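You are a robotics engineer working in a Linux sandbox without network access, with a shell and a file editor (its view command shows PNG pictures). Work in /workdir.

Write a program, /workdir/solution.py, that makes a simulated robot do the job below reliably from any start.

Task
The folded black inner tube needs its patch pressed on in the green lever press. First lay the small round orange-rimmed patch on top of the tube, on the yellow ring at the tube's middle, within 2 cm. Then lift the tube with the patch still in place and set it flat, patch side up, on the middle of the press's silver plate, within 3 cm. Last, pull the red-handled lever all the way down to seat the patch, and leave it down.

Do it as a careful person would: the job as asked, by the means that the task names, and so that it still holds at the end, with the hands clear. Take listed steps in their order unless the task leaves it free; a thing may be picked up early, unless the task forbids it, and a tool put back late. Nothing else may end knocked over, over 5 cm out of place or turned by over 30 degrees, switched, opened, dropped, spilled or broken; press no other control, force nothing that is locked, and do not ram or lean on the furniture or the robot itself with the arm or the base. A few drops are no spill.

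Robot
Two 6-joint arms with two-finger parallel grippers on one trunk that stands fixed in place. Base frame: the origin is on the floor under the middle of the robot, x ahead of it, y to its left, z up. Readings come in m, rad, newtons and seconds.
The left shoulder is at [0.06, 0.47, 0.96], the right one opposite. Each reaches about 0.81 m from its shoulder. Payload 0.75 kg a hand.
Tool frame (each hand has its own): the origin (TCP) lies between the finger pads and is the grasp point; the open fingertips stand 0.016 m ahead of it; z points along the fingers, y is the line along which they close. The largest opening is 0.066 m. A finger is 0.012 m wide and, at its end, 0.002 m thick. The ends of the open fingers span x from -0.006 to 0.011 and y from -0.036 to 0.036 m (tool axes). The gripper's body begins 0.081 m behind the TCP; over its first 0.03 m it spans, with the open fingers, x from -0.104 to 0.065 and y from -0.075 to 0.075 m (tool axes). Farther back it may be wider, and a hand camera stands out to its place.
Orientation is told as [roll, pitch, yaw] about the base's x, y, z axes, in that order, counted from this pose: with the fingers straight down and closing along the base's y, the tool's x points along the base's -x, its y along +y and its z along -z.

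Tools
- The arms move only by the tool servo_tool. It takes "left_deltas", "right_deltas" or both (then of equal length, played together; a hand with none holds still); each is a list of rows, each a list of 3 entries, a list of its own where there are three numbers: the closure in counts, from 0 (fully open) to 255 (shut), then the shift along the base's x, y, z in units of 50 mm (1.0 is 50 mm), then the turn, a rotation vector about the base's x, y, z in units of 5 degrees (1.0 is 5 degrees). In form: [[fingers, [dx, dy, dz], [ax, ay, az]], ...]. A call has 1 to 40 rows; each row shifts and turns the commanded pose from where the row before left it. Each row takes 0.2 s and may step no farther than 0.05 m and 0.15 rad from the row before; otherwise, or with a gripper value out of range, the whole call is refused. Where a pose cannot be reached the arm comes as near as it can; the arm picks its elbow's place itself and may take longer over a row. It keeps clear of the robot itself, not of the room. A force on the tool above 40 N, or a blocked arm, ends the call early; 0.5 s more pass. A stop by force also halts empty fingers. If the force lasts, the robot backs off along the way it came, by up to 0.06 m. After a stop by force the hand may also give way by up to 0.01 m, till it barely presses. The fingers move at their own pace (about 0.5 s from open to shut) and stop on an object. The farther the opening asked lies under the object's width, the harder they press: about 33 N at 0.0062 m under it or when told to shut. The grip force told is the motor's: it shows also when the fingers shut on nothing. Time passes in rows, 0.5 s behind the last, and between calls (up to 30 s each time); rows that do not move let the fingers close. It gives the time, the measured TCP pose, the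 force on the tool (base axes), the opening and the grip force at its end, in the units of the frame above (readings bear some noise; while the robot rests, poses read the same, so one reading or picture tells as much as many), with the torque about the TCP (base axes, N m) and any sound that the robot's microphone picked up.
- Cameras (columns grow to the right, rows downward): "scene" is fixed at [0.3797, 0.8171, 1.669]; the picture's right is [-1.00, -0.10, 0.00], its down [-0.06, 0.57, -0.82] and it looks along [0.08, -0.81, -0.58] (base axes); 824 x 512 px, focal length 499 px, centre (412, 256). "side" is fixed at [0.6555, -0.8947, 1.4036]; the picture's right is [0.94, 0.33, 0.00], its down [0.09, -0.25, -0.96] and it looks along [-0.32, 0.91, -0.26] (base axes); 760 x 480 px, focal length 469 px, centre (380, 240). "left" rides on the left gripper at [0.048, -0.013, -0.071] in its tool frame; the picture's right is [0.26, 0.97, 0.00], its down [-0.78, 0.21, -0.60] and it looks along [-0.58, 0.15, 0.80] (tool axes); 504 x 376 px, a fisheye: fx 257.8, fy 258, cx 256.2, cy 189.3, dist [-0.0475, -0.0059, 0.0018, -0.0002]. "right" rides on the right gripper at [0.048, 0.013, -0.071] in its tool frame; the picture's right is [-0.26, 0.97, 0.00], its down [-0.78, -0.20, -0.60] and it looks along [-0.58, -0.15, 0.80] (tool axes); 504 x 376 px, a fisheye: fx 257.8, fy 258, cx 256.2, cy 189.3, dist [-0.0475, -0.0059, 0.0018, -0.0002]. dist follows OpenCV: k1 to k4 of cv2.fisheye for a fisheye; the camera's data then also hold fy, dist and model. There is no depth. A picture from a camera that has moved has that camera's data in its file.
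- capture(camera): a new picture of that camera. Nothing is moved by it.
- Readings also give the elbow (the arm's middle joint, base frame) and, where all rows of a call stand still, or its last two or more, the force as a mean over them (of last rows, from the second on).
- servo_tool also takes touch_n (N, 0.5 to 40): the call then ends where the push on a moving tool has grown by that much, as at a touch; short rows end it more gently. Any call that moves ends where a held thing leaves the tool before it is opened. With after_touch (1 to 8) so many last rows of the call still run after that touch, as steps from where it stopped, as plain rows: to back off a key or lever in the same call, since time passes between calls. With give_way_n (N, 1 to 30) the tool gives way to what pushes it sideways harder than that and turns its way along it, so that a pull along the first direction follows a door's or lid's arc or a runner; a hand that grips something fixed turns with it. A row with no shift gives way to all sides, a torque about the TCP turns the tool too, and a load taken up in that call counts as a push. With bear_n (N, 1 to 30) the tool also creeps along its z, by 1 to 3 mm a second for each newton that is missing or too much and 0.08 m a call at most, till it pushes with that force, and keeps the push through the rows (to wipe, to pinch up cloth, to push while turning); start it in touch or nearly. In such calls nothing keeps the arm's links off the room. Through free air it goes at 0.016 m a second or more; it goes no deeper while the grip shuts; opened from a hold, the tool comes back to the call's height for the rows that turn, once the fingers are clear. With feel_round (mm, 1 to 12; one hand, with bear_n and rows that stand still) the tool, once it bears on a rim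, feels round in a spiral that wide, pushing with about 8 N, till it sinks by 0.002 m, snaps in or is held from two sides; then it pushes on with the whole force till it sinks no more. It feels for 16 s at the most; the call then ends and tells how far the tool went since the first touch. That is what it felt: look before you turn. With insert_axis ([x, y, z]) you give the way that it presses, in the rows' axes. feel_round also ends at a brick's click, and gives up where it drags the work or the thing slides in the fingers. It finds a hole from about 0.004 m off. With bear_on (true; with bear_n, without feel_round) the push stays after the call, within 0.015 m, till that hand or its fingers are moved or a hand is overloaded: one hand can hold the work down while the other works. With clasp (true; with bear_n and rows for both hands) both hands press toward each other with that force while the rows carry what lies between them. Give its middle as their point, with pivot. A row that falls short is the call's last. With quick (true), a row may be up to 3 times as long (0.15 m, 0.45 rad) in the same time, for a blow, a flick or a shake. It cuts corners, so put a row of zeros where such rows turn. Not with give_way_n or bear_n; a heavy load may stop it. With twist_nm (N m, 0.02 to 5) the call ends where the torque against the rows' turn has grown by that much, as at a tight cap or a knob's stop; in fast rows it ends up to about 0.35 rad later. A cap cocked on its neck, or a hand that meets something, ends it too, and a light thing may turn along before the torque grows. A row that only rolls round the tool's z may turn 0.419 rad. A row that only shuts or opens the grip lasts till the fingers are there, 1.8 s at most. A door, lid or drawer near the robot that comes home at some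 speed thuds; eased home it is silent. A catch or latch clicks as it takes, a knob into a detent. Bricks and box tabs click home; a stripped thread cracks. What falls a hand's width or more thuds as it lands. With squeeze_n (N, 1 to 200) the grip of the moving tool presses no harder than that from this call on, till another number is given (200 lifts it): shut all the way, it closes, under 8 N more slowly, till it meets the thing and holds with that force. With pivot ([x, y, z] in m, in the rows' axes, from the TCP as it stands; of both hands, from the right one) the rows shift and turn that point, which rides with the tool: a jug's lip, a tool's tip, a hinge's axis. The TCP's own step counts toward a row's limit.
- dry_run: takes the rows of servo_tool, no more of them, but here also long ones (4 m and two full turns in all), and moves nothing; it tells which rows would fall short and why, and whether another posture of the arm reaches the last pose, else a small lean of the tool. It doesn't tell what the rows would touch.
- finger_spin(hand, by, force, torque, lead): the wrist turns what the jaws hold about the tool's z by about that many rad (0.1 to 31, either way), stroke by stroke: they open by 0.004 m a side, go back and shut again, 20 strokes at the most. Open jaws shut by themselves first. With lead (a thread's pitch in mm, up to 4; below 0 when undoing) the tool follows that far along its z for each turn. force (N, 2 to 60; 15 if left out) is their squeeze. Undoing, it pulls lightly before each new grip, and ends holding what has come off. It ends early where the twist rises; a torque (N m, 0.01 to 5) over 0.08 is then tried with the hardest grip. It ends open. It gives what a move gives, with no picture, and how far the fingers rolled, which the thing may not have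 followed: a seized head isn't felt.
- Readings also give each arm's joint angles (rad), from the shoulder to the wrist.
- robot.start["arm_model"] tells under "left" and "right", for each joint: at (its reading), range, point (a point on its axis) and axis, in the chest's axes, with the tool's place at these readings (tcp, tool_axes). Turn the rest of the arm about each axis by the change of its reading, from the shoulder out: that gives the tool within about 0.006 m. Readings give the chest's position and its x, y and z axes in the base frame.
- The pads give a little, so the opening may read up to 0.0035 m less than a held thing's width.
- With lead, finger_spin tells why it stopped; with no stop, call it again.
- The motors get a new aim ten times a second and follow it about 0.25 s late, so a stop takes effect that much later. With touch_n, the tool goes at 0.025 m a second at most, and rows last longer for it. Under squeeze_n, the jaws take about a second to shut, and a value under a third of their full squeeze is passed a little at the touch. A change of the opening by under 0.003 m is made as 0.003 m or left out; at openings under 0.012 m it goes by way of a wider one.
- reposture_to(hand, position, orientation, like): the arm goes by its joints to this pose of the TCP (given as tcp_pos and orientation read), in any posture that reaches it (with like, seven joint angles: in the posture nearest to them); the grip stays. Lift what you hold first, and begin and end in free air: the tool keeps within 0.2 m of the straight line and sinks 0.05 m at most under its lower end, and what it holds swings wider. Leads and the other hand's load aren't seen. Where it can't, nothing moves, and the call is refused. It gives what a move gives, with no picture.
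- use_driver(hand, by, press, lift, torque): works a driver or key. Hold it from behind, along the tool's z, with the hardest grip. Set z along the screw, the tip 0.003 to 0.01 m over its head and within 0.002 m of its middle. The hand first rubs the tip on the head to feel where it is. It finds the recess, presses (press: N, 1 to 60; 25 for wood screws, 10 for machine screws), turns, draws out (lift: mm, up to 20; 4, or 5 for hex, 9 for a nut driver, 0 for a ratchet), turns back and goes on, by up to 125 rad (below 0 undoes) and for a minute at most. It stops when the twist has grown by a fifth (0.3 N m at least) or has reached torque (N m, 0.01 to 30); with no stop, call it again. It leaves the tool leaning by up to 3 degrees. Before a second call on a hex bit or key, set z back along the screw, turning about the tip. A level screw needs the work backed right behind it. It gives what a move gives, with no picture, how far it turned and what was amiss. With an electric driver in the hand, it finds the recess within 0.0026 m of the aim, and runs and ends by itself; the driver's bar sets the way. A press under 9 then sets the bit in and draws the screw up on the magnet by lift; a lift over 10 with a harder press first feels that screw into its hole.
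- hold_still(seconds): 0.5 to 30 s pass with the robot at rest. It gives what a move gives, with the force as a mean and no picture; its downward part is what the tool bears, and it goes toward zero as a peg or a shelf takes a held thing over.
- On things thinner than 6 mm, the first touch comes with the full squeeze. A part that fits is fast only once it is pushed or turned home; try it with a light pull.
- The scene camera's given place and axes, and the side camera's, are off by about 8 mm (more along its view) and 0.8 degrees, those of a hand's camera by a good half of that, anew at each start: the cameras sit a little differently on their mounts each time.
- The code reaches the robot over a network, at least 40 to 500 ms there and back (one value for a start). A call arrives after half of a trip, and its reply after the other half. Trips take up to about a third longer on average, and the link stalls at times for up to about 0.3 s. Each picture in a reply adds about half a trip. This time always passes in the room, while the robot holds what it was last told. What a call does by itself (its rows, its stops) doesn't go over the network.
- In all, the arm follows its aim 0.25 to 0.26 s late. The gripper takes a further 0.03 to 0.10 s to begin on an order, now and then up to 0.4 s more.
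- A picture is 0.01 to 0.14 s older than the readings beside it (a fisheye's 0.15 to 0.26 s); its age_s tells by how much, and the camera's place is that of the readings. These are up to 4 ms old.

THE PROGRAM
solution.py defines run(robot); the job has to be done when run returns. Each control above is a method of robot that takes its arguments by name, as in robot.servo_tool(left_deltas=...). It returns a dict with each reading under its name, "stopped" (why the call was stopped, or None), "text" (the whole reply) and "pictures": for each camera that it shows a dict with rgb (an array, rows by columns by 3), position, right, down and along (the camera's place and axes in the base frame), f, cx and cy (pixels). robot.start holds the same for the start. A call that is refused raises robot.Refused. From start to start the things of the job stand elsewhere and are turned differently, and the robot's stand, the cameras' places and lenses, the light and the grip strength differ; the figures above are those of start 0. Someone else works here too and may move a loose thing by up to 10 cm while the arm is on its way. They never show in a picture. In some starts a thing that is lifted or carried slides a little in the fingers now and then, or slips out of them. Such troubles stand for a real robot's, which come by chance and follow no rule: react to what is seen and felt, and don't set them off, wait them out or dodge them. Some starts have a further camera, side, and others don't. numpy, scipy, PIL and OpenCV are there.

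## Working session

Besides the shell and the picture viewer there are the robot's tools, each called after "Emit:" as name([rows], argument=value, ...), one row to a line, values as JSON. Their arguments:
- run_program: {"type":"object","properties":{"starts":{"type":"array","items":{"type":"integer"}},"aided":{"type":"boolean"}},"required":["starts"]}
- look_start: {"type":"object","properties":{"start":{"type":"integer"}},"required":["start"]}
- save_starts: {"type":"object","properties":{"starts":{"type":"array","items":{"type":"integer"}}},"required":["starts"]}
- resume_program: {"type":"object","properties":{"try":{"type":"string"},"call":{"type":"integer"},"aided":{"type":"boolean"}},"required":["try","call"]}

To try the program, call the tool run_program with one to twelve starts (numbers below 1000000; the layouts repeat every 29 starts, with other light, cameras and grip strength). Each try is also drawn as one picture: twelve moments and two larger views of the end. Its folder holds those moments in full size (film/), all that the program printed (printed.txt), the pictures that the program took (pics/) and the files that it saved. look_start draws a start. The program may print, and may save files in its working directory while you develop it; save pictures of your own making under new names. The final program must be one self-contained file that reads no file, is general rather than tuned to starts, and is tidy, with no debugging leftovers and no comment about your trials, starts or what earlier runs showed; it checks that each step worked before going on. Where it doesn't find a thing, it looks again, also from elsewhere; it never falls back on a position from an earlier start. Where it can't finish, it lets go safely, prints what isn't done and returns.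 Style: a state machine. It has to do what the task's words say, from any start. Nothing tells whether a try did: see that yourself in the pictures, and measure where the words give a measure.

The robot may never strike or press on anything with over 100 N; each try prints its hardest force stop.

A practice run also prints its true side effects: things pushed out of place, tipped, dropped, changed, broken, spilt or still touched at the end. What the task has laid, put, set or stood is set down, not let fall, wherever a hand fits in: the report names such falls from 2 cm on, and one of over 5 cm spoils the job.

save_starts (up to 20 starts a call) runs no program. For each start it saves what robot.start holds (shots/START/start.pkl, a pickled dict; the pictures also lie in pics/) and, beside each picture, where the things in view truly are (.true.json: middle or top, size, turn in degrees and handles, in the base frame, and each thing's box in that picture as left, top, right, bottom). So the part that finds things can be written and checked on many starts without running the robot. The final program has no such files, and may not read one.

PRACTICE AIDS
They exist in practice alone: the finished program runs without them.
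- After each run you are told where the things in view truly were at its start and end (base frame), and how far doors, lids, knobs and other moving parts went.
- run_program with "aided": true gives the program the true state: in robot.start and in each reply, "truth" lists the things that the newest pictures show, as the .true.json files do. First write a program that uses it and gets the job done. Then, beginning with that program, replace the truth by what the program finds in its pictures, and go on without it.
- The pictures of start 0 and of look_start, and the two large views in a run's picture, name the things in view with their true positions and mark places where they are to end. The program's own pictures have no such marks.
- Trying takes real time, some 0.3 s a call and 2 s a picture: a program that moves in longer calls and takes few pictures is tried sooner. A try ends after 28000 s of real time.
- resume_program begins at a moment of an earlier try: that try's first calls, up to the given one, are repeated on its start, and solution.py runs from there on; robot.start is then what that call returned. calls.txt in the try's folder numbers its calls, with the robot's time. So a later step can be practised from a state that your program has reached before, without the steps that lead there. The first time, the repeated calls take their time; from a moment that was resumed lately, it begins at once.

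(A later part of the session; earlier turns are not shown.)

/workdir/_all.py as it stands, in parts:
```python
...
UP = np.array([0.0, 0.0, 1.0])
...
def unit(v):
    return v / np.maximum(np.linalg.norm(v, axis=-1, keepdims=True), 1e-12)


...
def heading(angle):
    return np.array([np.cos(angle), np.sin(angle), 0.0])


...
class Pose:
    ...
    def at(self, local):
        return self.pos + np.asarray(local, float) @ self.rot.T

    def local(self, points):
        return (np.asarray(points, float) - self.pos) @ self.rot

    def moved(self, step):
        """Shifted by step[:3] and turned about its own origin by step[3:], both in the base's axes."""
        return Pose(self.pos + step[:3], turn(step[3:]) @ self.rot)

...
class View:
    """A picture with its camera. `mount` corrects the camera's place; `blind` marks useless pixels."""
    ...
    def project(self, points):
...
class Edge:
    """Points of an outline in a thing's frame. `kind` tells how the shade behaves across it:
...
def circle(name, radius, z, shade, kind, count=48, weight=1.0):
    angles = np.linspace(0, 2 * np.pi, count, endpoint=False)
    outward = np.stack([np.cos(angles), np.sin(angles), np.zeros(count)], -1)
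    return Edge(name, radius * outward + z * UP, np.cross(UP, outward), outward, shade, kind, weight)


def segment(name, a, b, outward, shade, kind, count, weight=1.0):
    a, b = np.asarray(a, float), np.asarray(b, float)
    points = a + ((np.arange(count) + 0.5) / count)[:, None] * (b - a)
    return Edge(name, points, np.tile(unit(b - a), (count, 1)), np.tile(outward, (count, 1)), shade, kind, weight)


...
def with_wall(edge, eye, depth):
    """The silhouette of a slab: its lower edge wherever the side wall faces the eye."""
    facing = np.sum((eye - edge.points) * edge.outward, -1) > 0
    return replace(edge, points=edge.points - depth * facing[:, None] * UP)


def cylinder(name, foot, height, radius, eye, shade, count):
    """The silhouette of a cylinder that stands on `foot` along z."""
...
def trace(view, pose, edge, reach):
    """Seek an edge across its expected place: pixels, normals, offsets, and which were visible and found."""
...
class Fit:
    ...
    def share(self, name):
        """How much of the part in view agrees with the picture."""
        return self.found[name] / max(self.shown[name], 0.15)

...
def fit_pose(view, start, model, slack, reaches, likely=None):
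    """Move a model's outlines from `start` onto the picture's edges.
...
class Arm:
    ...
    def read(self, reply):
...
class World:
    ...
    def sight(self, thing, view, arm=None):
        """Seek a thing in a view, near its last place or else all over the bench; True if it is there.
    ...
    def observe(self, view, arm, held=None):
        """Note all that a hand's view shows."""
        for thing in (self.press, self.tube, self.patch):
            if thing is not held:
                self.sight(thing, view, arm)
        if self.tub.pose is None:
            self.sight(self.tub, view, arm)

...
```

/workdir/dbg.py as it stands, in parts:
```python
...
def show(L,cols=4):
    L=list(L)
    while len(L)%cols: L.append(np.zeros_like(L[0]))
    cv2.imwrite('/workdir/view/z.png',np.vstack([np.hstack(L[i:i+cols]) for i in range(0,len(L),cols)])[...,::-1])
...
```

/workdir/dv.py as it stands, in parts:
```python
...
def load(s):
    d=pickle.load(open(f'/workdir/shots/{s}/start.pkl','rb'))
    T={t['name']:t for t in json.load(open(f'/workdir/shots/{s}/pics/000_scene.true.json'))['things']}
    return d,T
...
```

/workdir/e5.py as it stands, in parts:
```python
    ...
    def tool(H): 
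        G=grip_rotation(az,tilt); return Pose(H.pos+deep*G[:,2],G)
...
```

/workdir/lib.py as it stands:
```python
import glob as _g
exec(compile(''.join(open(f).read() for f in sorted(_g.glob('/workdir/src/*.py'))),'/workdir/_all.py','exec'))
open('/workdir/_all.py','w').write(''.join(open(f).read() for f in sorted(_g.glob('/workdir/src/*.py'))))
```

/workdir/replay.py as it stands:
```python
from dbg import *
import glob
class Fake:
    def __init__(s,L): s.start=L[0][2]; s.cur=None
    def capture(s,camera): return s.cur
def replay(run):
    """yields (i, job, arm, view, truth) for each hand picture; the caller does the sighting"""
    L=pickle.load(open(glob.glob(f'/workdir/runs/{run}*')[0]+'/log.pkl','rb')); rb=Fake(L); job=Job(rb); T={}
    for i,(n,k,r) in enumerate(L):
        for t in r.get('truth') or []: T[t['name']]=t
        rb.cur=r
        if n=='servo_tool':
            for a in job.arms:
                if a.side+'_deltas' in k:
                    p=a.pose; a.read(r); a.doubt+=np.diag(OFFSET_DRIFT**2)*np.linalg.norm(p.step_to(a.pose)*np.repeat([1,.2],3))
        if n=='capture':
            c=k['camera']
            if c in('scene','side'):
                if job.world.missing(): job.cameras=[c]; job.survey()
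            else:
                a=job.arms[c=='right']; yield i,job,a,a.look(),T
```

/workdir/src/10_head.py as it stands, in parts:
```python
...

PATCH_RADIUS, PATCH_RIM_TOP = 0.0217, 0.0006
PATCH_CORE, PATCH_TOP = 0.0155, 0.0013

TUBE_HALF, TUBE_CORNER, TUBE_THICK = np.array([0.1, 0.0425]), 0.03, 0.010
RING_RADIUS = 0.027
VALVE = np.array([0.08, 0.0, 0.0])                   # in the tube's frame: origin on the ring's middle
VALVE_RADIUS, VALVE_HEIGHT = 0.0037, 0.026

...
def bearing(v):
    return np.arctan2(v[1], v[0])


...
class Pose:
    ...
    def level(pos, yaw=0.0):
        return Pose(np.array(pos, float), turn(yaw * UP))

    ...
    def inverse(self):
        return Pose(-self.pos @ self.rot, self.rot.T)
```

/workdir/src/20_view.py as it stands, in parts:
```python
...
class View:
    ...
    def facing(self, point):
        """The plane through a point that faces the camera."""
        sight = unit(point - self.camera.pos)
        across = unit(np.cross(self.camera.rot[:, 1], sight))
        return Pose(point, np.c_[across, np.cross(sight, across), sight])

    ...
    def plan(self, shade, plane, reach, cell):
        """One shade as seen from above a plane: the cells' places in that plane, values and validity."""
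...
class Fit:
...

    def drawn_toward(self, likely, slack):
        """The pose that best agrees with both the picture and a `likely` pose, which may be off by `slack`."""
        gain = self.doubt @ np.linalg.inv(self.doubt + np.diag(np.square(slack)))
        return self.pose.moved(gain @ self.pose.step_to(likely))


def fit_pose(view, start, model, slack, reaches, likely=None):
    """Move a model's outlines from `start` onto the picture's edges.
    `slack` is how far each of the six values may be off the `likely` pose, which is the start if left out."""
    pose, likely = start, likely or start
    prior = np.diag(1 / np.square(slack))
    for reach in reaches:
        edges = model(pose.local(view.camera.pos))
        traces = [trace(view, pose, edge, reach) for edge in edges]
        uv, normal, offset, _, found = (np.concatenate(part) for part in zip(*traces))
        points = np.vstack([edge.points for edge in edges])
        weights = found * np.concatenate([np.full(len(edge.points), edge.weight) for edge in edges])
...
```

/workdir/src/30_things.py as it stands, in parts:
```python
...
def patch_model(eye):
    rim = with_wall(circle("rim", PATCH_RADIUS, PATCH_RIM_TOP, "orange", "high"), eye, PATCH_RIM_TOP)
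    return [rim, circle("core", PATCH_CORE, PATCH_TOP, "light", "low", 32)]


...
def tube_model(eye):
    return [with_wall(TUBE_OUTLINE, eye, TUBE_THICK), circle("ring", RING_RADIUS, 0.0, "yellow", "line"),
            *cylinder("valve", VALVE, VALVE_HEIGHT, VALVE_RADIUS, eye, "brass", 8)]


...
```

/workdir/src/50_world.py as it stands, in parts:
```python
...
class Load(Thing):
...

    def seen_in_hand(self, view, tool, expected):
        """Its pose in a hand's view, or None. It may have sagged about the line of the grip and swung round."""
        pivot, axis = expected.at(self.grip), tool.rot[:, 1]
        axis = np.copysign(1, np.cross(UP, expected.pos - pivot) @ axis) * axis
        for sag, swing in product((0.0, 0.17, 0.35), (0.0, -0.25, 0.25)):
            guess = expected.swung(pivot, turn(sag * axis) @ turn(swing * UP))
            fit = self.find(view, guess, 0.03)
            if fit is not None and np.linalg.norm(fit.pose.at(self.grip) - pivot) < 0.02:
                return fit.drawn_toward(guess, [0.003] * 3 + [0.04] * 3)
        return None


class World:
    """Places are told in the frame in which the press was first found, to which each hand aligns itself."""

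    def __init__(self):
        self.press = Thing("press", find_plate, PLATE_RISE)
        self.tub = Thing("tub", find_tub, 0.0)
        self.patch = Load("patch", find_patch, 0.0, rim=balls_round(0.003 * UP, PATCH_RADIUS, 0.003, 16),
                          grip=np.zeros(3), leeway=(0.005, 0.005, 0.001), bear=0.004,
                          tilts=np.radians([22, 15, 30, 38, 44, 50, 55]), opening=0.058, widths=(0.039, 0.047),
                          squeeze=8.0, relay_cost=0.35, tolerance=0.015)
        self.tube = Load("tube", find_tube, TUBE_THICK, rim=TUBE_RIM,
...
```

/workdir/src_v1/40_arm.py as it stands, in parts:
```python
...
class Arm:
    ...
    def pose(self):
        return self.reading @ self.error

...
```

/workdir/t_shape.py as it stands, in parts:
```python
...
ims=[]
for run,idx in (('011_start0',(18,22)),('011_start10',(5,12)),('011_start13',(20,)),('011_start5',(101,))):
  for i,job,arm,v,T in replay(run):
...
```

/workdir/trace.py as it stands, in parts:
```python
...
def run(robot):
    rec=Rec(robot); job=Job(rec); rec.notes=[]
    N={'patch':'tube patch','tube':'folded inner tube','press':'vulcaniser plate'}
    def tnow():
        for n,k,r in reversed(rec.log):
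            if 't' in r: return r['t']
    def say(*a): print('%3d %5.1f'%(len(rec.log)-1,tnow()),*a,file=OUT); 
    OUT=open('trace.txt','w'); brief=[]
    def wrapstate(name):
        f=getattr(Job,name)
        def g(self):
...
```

View /workdir/view/z.png

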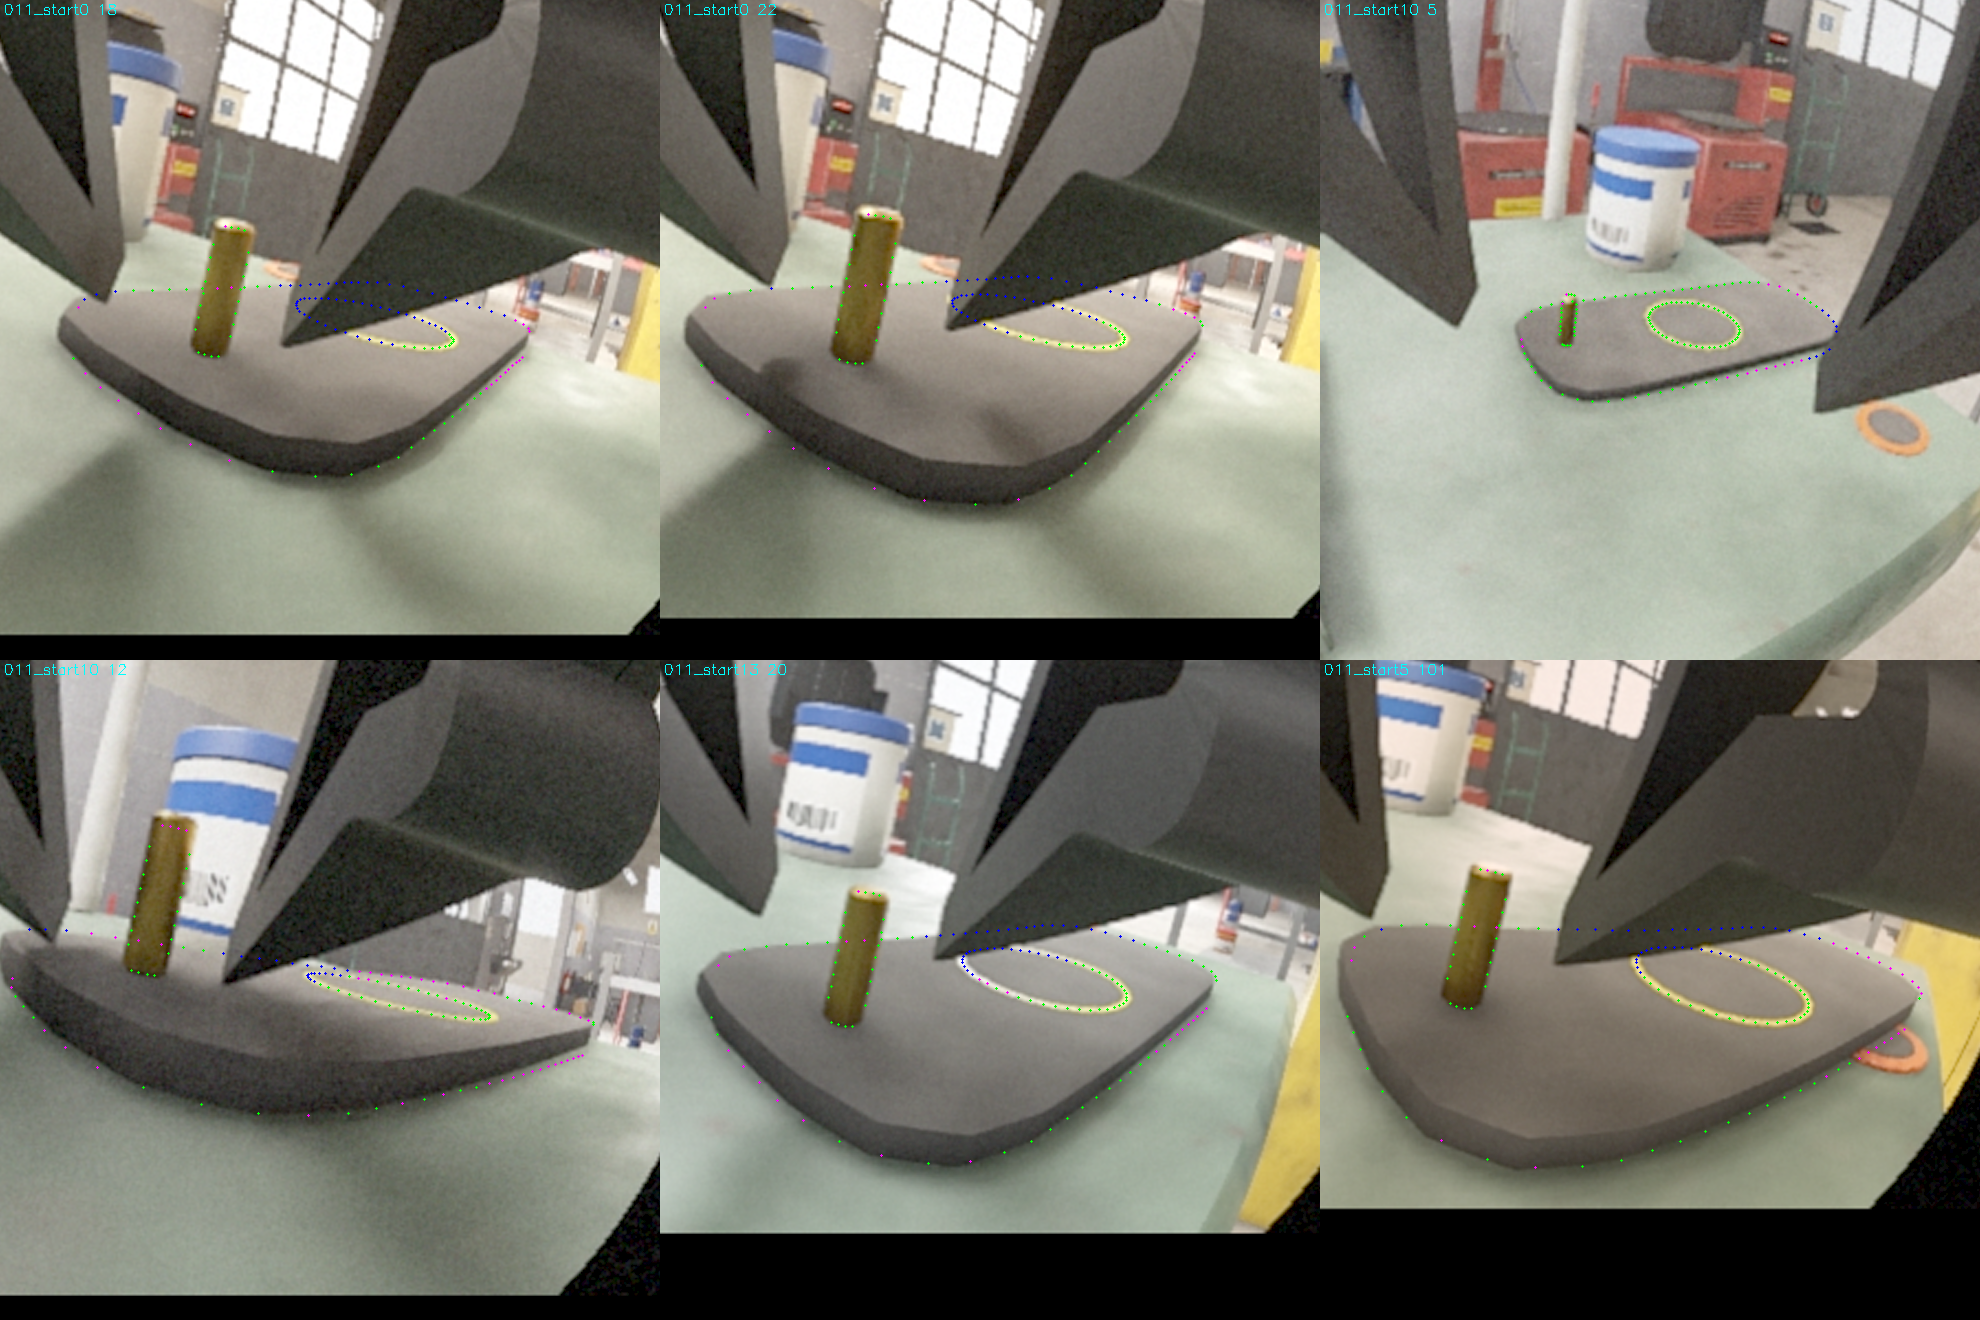

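```bash
cd /workdir && cat > t_shape2.py <<'E'
from replay import *
import lib,pickle,sys
V={'tube':[],'patch':[]}
for run in ('011_start0','011_start10','011_start13','011_start5','012_start0','012_start1','012_start2','012_start3','010_start0'):
  n=0
  for i,job,arm,v,T in replay(run):
    w=job.world
    if run[:3]!='011' and (arm.opening<.035 and arm.opening>.02): break
    if arm.opening<.02: continue
    held=.035<arm.opening<.05
    if arm.opening>.06: w.observe(v,arm)
    elif arm.opening>.05: w.sight(w.patch,v,arm)
    else: w.sight(w.tube,v,arm)
    for th in (w.tube,w.patch):
        if th.pose is None or (held and th is w.patch): continue
        f=th.find(v,th.pose,.03)
        if f is None or np.linalg.norm(f.pose.pos-v.camera.pos)>.24: continue
        if th is w.tube and (f.found['ring']<.5 or f.found['valve']<.6 or (n:=n+1)%2 and run[:3]=='011'): continue
        V[th.name].append((v.picture,v.camera,np.packbits(v.blind>0),f.pose))
print({k:len(x) for k,x in V.items()}); pickle.dump({k:[(p,(c.pos,c.rot),b,(q.pos,q.rot)) for p,c,b,q in x] for k,x in V.items()},open('shape.pkl','wb'))
E
python3 t_shape2.py
cat > t_shape3.py <<'E'
from dbg import *
import pickle,sys
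D=pickle.load(open('shape.pkl','rb'))
def views(k):
    for p,c,b,q in D[k]:
        v=View(p); v.camera=Pose(*c); v.blind=np.unpackbits(b)[:v.blind.size].reshape(v.blind.shape).astype(np.float32); yield v,Pose(*q)
def tubem(P):
    th,rz,rr,vx,vr,vh,hw,cr,hl=P*1e-3
    H=np.array([hl,hw]); C=np.array([(H-cr)*s+cr*heading(np.radians(90*i+a))[:2] for i,s in enumerate([(1,1),(-1,1),(-1,-1),(1,-1)]) for a in (0,30,60,90)])
    sides=[segment('outline',np.r_[a,0],np.r_[b,0],np.cross(unit(np.r_[b-a,0]),UP),'ground','low',n) for a,b,n in zip(C,np.roll(C,-1,0),[2,2,2,20,2,2,2,4]*2)]
    O=Edge('outline',*(np.vstack([getattr(s,p) for s in sides]) for p in('points','along','outward')),'ground','low',.4)
    return lambda eye:[with_wall(O,eye,th),circle('ring',rr,rz,'yellow','line'),*cylinder('valve',np.array([vx,0,0]),vh,vr,eye,'brass',8)]
def patchm(P):
    r,rt,cr,ct=P*1e-3
    return lambda eye:[with_wall(circle('rim',r,rt,'orange','high'),eye,rt),circle('core',cr,ct,'light','low',32)]
def calib(k,mk,P,fixed):
    VS=list(views(k)); poses=[q for v,q in VS]; P=np.array(P,float); n=len(P)
    for it in range(6):
        A=np.diag([1e6 if i in fixed else .1 for i in range(n)]); B=np.zeros(n); sh=[]
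        for j,(v,q0) in enumerate(VS):
            f=fit_pose(v,poses[j],mk(P),[.03,.03,.02,.03,.03,.3 if k=='tube' else 1e-4],(4,3,2.5),q0); q=poses[j]=f.pose; eye=q.local(v.camera.pos); sh.append([f.share(x) for x in f.found])
            ed=mk(P)(eye); uv,nr,off,_,fd=(np.concatenate(p) for p in zip(*[trace(v,q,e,3) for e in ed]))
            g=lambda q,P:np.sum(v.project(q.at(np.vstack([e.points for e in mk(P)(eye)])))*nr,-1)
            g0=g(q,P); Jp=np.stack([(g(q,P+.01*a)-g0)/.01 for a in np.eye(n)],-1); Jq=np.stack([(g(q.moved(1e-5*a),P)-g0)/1e-5 for a in np.eye(6)],-1)
            w=fd/(1+(off/1.2)**2)**2; W=w[:,None]
            Hq=Jq.T@(W*Jq)+np.diag(1/np.array([.03,.03,.02,.01,.01,.3])**2); X=Jp.T@(W*Jq); Hi=np.linalg.inv(Hq)
            A+=Jp.T@(W*Jp)-X@Hi@X.T; B+=Jp.T@(w*off)-X@Hi@(Jq.T@(w*off))
        P=P+np.linalg.solve(A,B); print(k,np.round(P,2),np.round(np.mean(sh,0),3),flush=True)
calib('tube',tubem,[8,.3,27,80,3.7,26,42.5,30,100],[8])
calib('patch',patchm,[21.7,1.5,15.5,2],[0])
E
python3 t_shape3.py
```

```text
{'tube': 76, 'patch': 57}
tube [  8.1    0.27  26.94  80.35   3.59  26.08  42.23  28.7  100.  ] [0.809 0.968 0.91 ]
tube [  8.12   0.28  26.92  80.51   3.56  26.16  42.12  27.92 100.  ] [0.838 0.971 0.917]
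tube [  8.11   0.32  26.91  80.59   3.55  26.25  42.06  27.36 100.  ] [0.858 0.971 0.917]
tube [  8.05   0.37  26.9   80.63   3.55  26.34  42.04  27.01 100.  ] [0.864 0.971 0.911]
tube [  7.97   0.42  26.89  80.64   3.55  26.43  42.04  26.79 100.  ] [0.872 0.97  0.893]
tube [  7.87   0.47  26.88  80.64   3.55  26.51  42.06  26.68 100.  ] [0.875 0.97  0.87 ]
patch [21.7   0.98 15.61  1.38] [1.    0.983]
patch [21.7   0.7  15.62  1.12] [1. 1.]
patch [21.7   0.57 15.61  1.02] [1. 1.]
patch [21.7   0.51 15.6   0.97] [1. 1.]
patch [21.7   0.48 15.59  0.95] [1. 1.]
patch [21.7   0.46 15.59  0.94] [1. 1.]
```

```bash
cd /workdir && python3 - <<'E'
def sub(p,*pairs):
    s=open(p).read()
    for a,b in pairs:
        assert a in s,(p,a); s=s.replace(a,b)
    open(p,'w').write(s)
def cut(p,a,b,new):
    s=open(p).read(); i=s.index(a); j=s.index(b,i); open(p,'w').write(s[:i]+new+s[j:])
sub('src/10_head.py',("PATCH_RADIUS, PATCH_RIM_TOP = 0.0217, 0.0006\nPATCH_CORE, PATCH_TOP = 0.0155, 0.0013","PATCH_RADIUS, PATCH_RIM_TOP = 0.0217, 0.0015\nPATCH_CORE, PATCH_TOP = 0.0156, 0.002"),
 ("np.array([0.1, 0.0425]), 0.03, 0.010","np.array([0.0997, 0.042]), 0.027, 0.008"),
 ("RING_RADIUS = 0.027","RING_RADIUS, RING_TOP = 0.0268, 0.0004"),("np.array([0.08, 0.0, 0.0])                   #","np.array([0.0803, 0.0, 0.0])                 #"),
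 ("0.0037, 0.026","0.0035, 0.0263"))
sub('src/30_things.py',('"orange", "high"), eye, PATCH_RIM_TOP)','"orange", "high"), eye, 0.0006)'),('RING_RADIUS, 0.0, "yellow"','RING_RADIUS, RING_TOP, "yellow"'))
sub('src/20_view.py',('''        """The plane through a point that faces the camera."""''','''        """The plane through a point that faces the camera; its x is level."""'''),("np.cross(self.camera.rot[:, 1], sight)","np.cross(sight, UP)"))
cut('src/20_view.py','\n    def drawn_toward','\n\ndef fit_pose','')
cut('src/50_world.py','\n    def seen_in_hand','\n\nclass World','')
E
cat > marker_dev.py <<'E'
class Watch:
    """The look of the held tube's middle as the fingers closed. It shifts in the hand's view if the tube slides."""
    REACH, CELL = 0.065, 0.0005

    def __init__(self, view, tool, middle):
        self.window = tool.inverse() @ view.facing(middle)
        places, warmth, _ = view.plan("brass", tool @ self.window, self.REACH, self.CELL)
        self.print = warmth[np.ix_(np.abs(places[:, 0, 0]) < 0.032, np.abs(places[0, :, 1]) < 0.008)]

    def shift(self, view, tool):
        """How far the middle has gone across the line of sight, and how far down; None if it is not recognised."""
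        _, warmth, _ = view.plan("brass", tool @ self.window, self.REACH, self.CELL)
        match = cv2.matchTemplate(warmth, self.print, cv2.TM_CCOEFF_NORMED)
        best = np.unravel_index(match.argmax(), match.shape)
        return self.CELL * (best - (np.array(match.shape) - 1) / 2), match[best], warmth
E
cat > t_held.py <<'E'
from replay import *
import sys,time
exec(open('marker_dev.py').read())
ims=[]; E=[]
for run in sys.argv[1:]:
  hold=None; ref=None
  for i,job,arm,v,T in replay(run):
    w=job.world; t=T['folded inner tube']
    if arm.opening>.02:
        if arm.side=='right' or i>130 and run[:3]=='012': continue
        if arm.opening>.05: w.observe(v,arm)
        elif arm.opening<.035: w.sight(w.tube,v,arm)
        if w.tube.pose is not None: ref=Watch(v,arm.pose,w.tube.pose.pos); y0=t['yaw']-np.degrees(bearing(arm.pose.normal))
        continue
    if i>100 and run[:3]=='012' and run[-1]=='3': continue
    d,m,wm=ref.shift(v,arm.pose)
    print(run,i,'true tilt',t['tilt'],'swing %.0f'%(t['yaw']-np.degrees(bearing(arm.pose.normal))-y0),'shift',np.round(d*1e3,1),'match %.2f'%m)
    wm=wm.copy(); wm[:ref.print.shape[0],:ref.print.shape[1]]=ref.print
    im=cv2.cvtColor(np.clip(wm.T*150+40,0,255).astype(np.uint8),cv2.COLOR_GRAY2RGB).copy(); c=(130+d/.0005).astype(int); cv2.rectangle(im,(int(c[0])-64,int(c[1])-16),(int(c[0])+64,int(c[1])+16),(255,0,0),1); cv2.putText(im,str(i),(200,14),0,.5,(0,255,255),1); ims.append(im)
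show(ims[::2][:28],7)
E
python3 t_held.py 012_start0 012_start1 012_start2 012_start3 010_start0
```

```text
012_start0 52 true tilt 1 swing 2 shift [-1.2  0.8] match 0.89
012_start0 54 true tilt 2 swing 2 shift [-1.8  0.8] match 0.90
012_start0 56 true tilt 2 swing 3 shift [-1.2  0.8] match 0.85
012_start0 58 true tilt 1 swing 3 shift [-2.3  0.8] match 0.89
012_start0 60 true tilt 1 swing 3 shift [-2.3  0.8] match 0.88
012_start0 62 true tilt 0 swing 3 shift [-2.3  0.8] match 0.89
012_start1 51 true tilt 2 swing 5 shift [-5.8 -0.8] match 0.83
012_start1 71 true tilt 0 swing 1 shift [-3.3 -1.2] match 0.90
012_start1 73 true tilt 2 swing 1 shift [-3.3 -0.2] match 0.84
012_start1 75 true tilt 2 swing 2 shift [-3.8 -0.8] match 0.82
012_start1 77 true tilt 1 swing 2 shift [-3.8 -0.2] match 0.86
012_start1 79 true tilt 2 swing 3 shift [-3.3 -0.8] match 0.80
012_start1 81 true tilt 4 swing 4 shift [-5.2  0.8] match 0.81
012_start1 83 true tilt 4 swing 3 shift [-5.2 -0.8] match 0.80
012_start2 76 true tilt 0 swing 1 shift [-1.2 -1.2] match 0.92
012_start2 78 true tilt 2 swing 1 shift [-0.8 -0.8] match 0.89
012_start2 80 true tilt 2 swing 0 shift [-0.8 -0.8] match 0.86
012_start2 82 true tilt 1 swing 1 shift [-0.8 -0.8] match 0.87
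012_start2 84 true tilt 1 swing 2 shift [-0.8 -0.8] match 0.89
012_start2 86 true tilt 0 swing 3 shift [-1.2  0.2] match 0.89
012_start3 50 true tilt 0 swing -0 shift [-0.2  0.2] match 0.90
012_start3 52 true tilt 1 swing -1 shift [0.2 0.2] match 0.90
012_start3 54 true tilt 1 swing -1 shift [ 1.2 -0.2] match 0.87
012_start3 56 true tilt 2 swing -0 shift [1.2 0.2] match 0.88
012_start3 58 true tilt 1 swing 0 shift [0.8 0.8] match 0.88
012_start3 60 true tilt 1 swing 0 shift [1.8 0.2] match 0.84
012_start3 62 true tilt 0 swing -1 shift [1.2 0.2] match 0.88
012_start3 64 true tilt 1 swing -2 shift [1.2 0.2] match 0.88
012_start3 66 true tilt 1 swing -2 shift [1.2 0.2] match 0.85
012_start3 68 true tilt 0 swing -1 shift [1.2 0.8] match 0.89
012_start3 70 true tilt 1 swing -1 shift [1.2 0.2] match 0.85
012_start3 72 true tilt 0 swing -4 shift [5.2 2.3] match 0.87
012_start3 74 true tilt 0 swing -4 shift [5.8 1.8] match 0.86
012_start3 76 true tilt 0 swing -2 shift [4.8 2.8] match 0.85
012_start3 81 true tilt 2 swing -0 shift [1.8 1.8] match 0.88
012_start3 83 true tilt 0 swing -3 shift [4.2 1.2] match 0.87
012_start3 85 true tilt 1 swing -1 shift [4.2 1.8] match 0.85
012_start3 90 true tilt 1 swing -1 shift [1.8 0.8] match 0.87
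012_start3 92 true tilt 0 swing -6 shift [7.2 1.8] match 0.86
012_start3 94 true tilt 1 swing 6 shift [-4.8  3.3] match 0.87
012_start3 99 true tilt 0 swing -0 shift [0.8 1.8] match 0.87
010_start0 77 true tilt 14 swing -20 shift [-9.2 -6.8] match 0.58
010_start0 79 true tilt 13 swing -20 shift [-0.2 -5.2] match 0.53
010_start0 81 true tilt 12 swing -20 shift [-4.2 13.8] match 0.56
010_start0 83 true tilt 12 swing -21 shift [-2.3 14.2] match 0.53
010_start0 85 true tilt 10 swing -27 shift [ 2.8 10.2] match 0.56
010_start0 87 true tilt 9 swing -28 shift [3.3 9.2] match 0.55
010_start0 89 true tilt 0 swing -28 shift [1.2 1.2] match 0.56
010_start0 111 true tilt 6 swing -3 shift [ 27.8 -51.8] match 1.00
```

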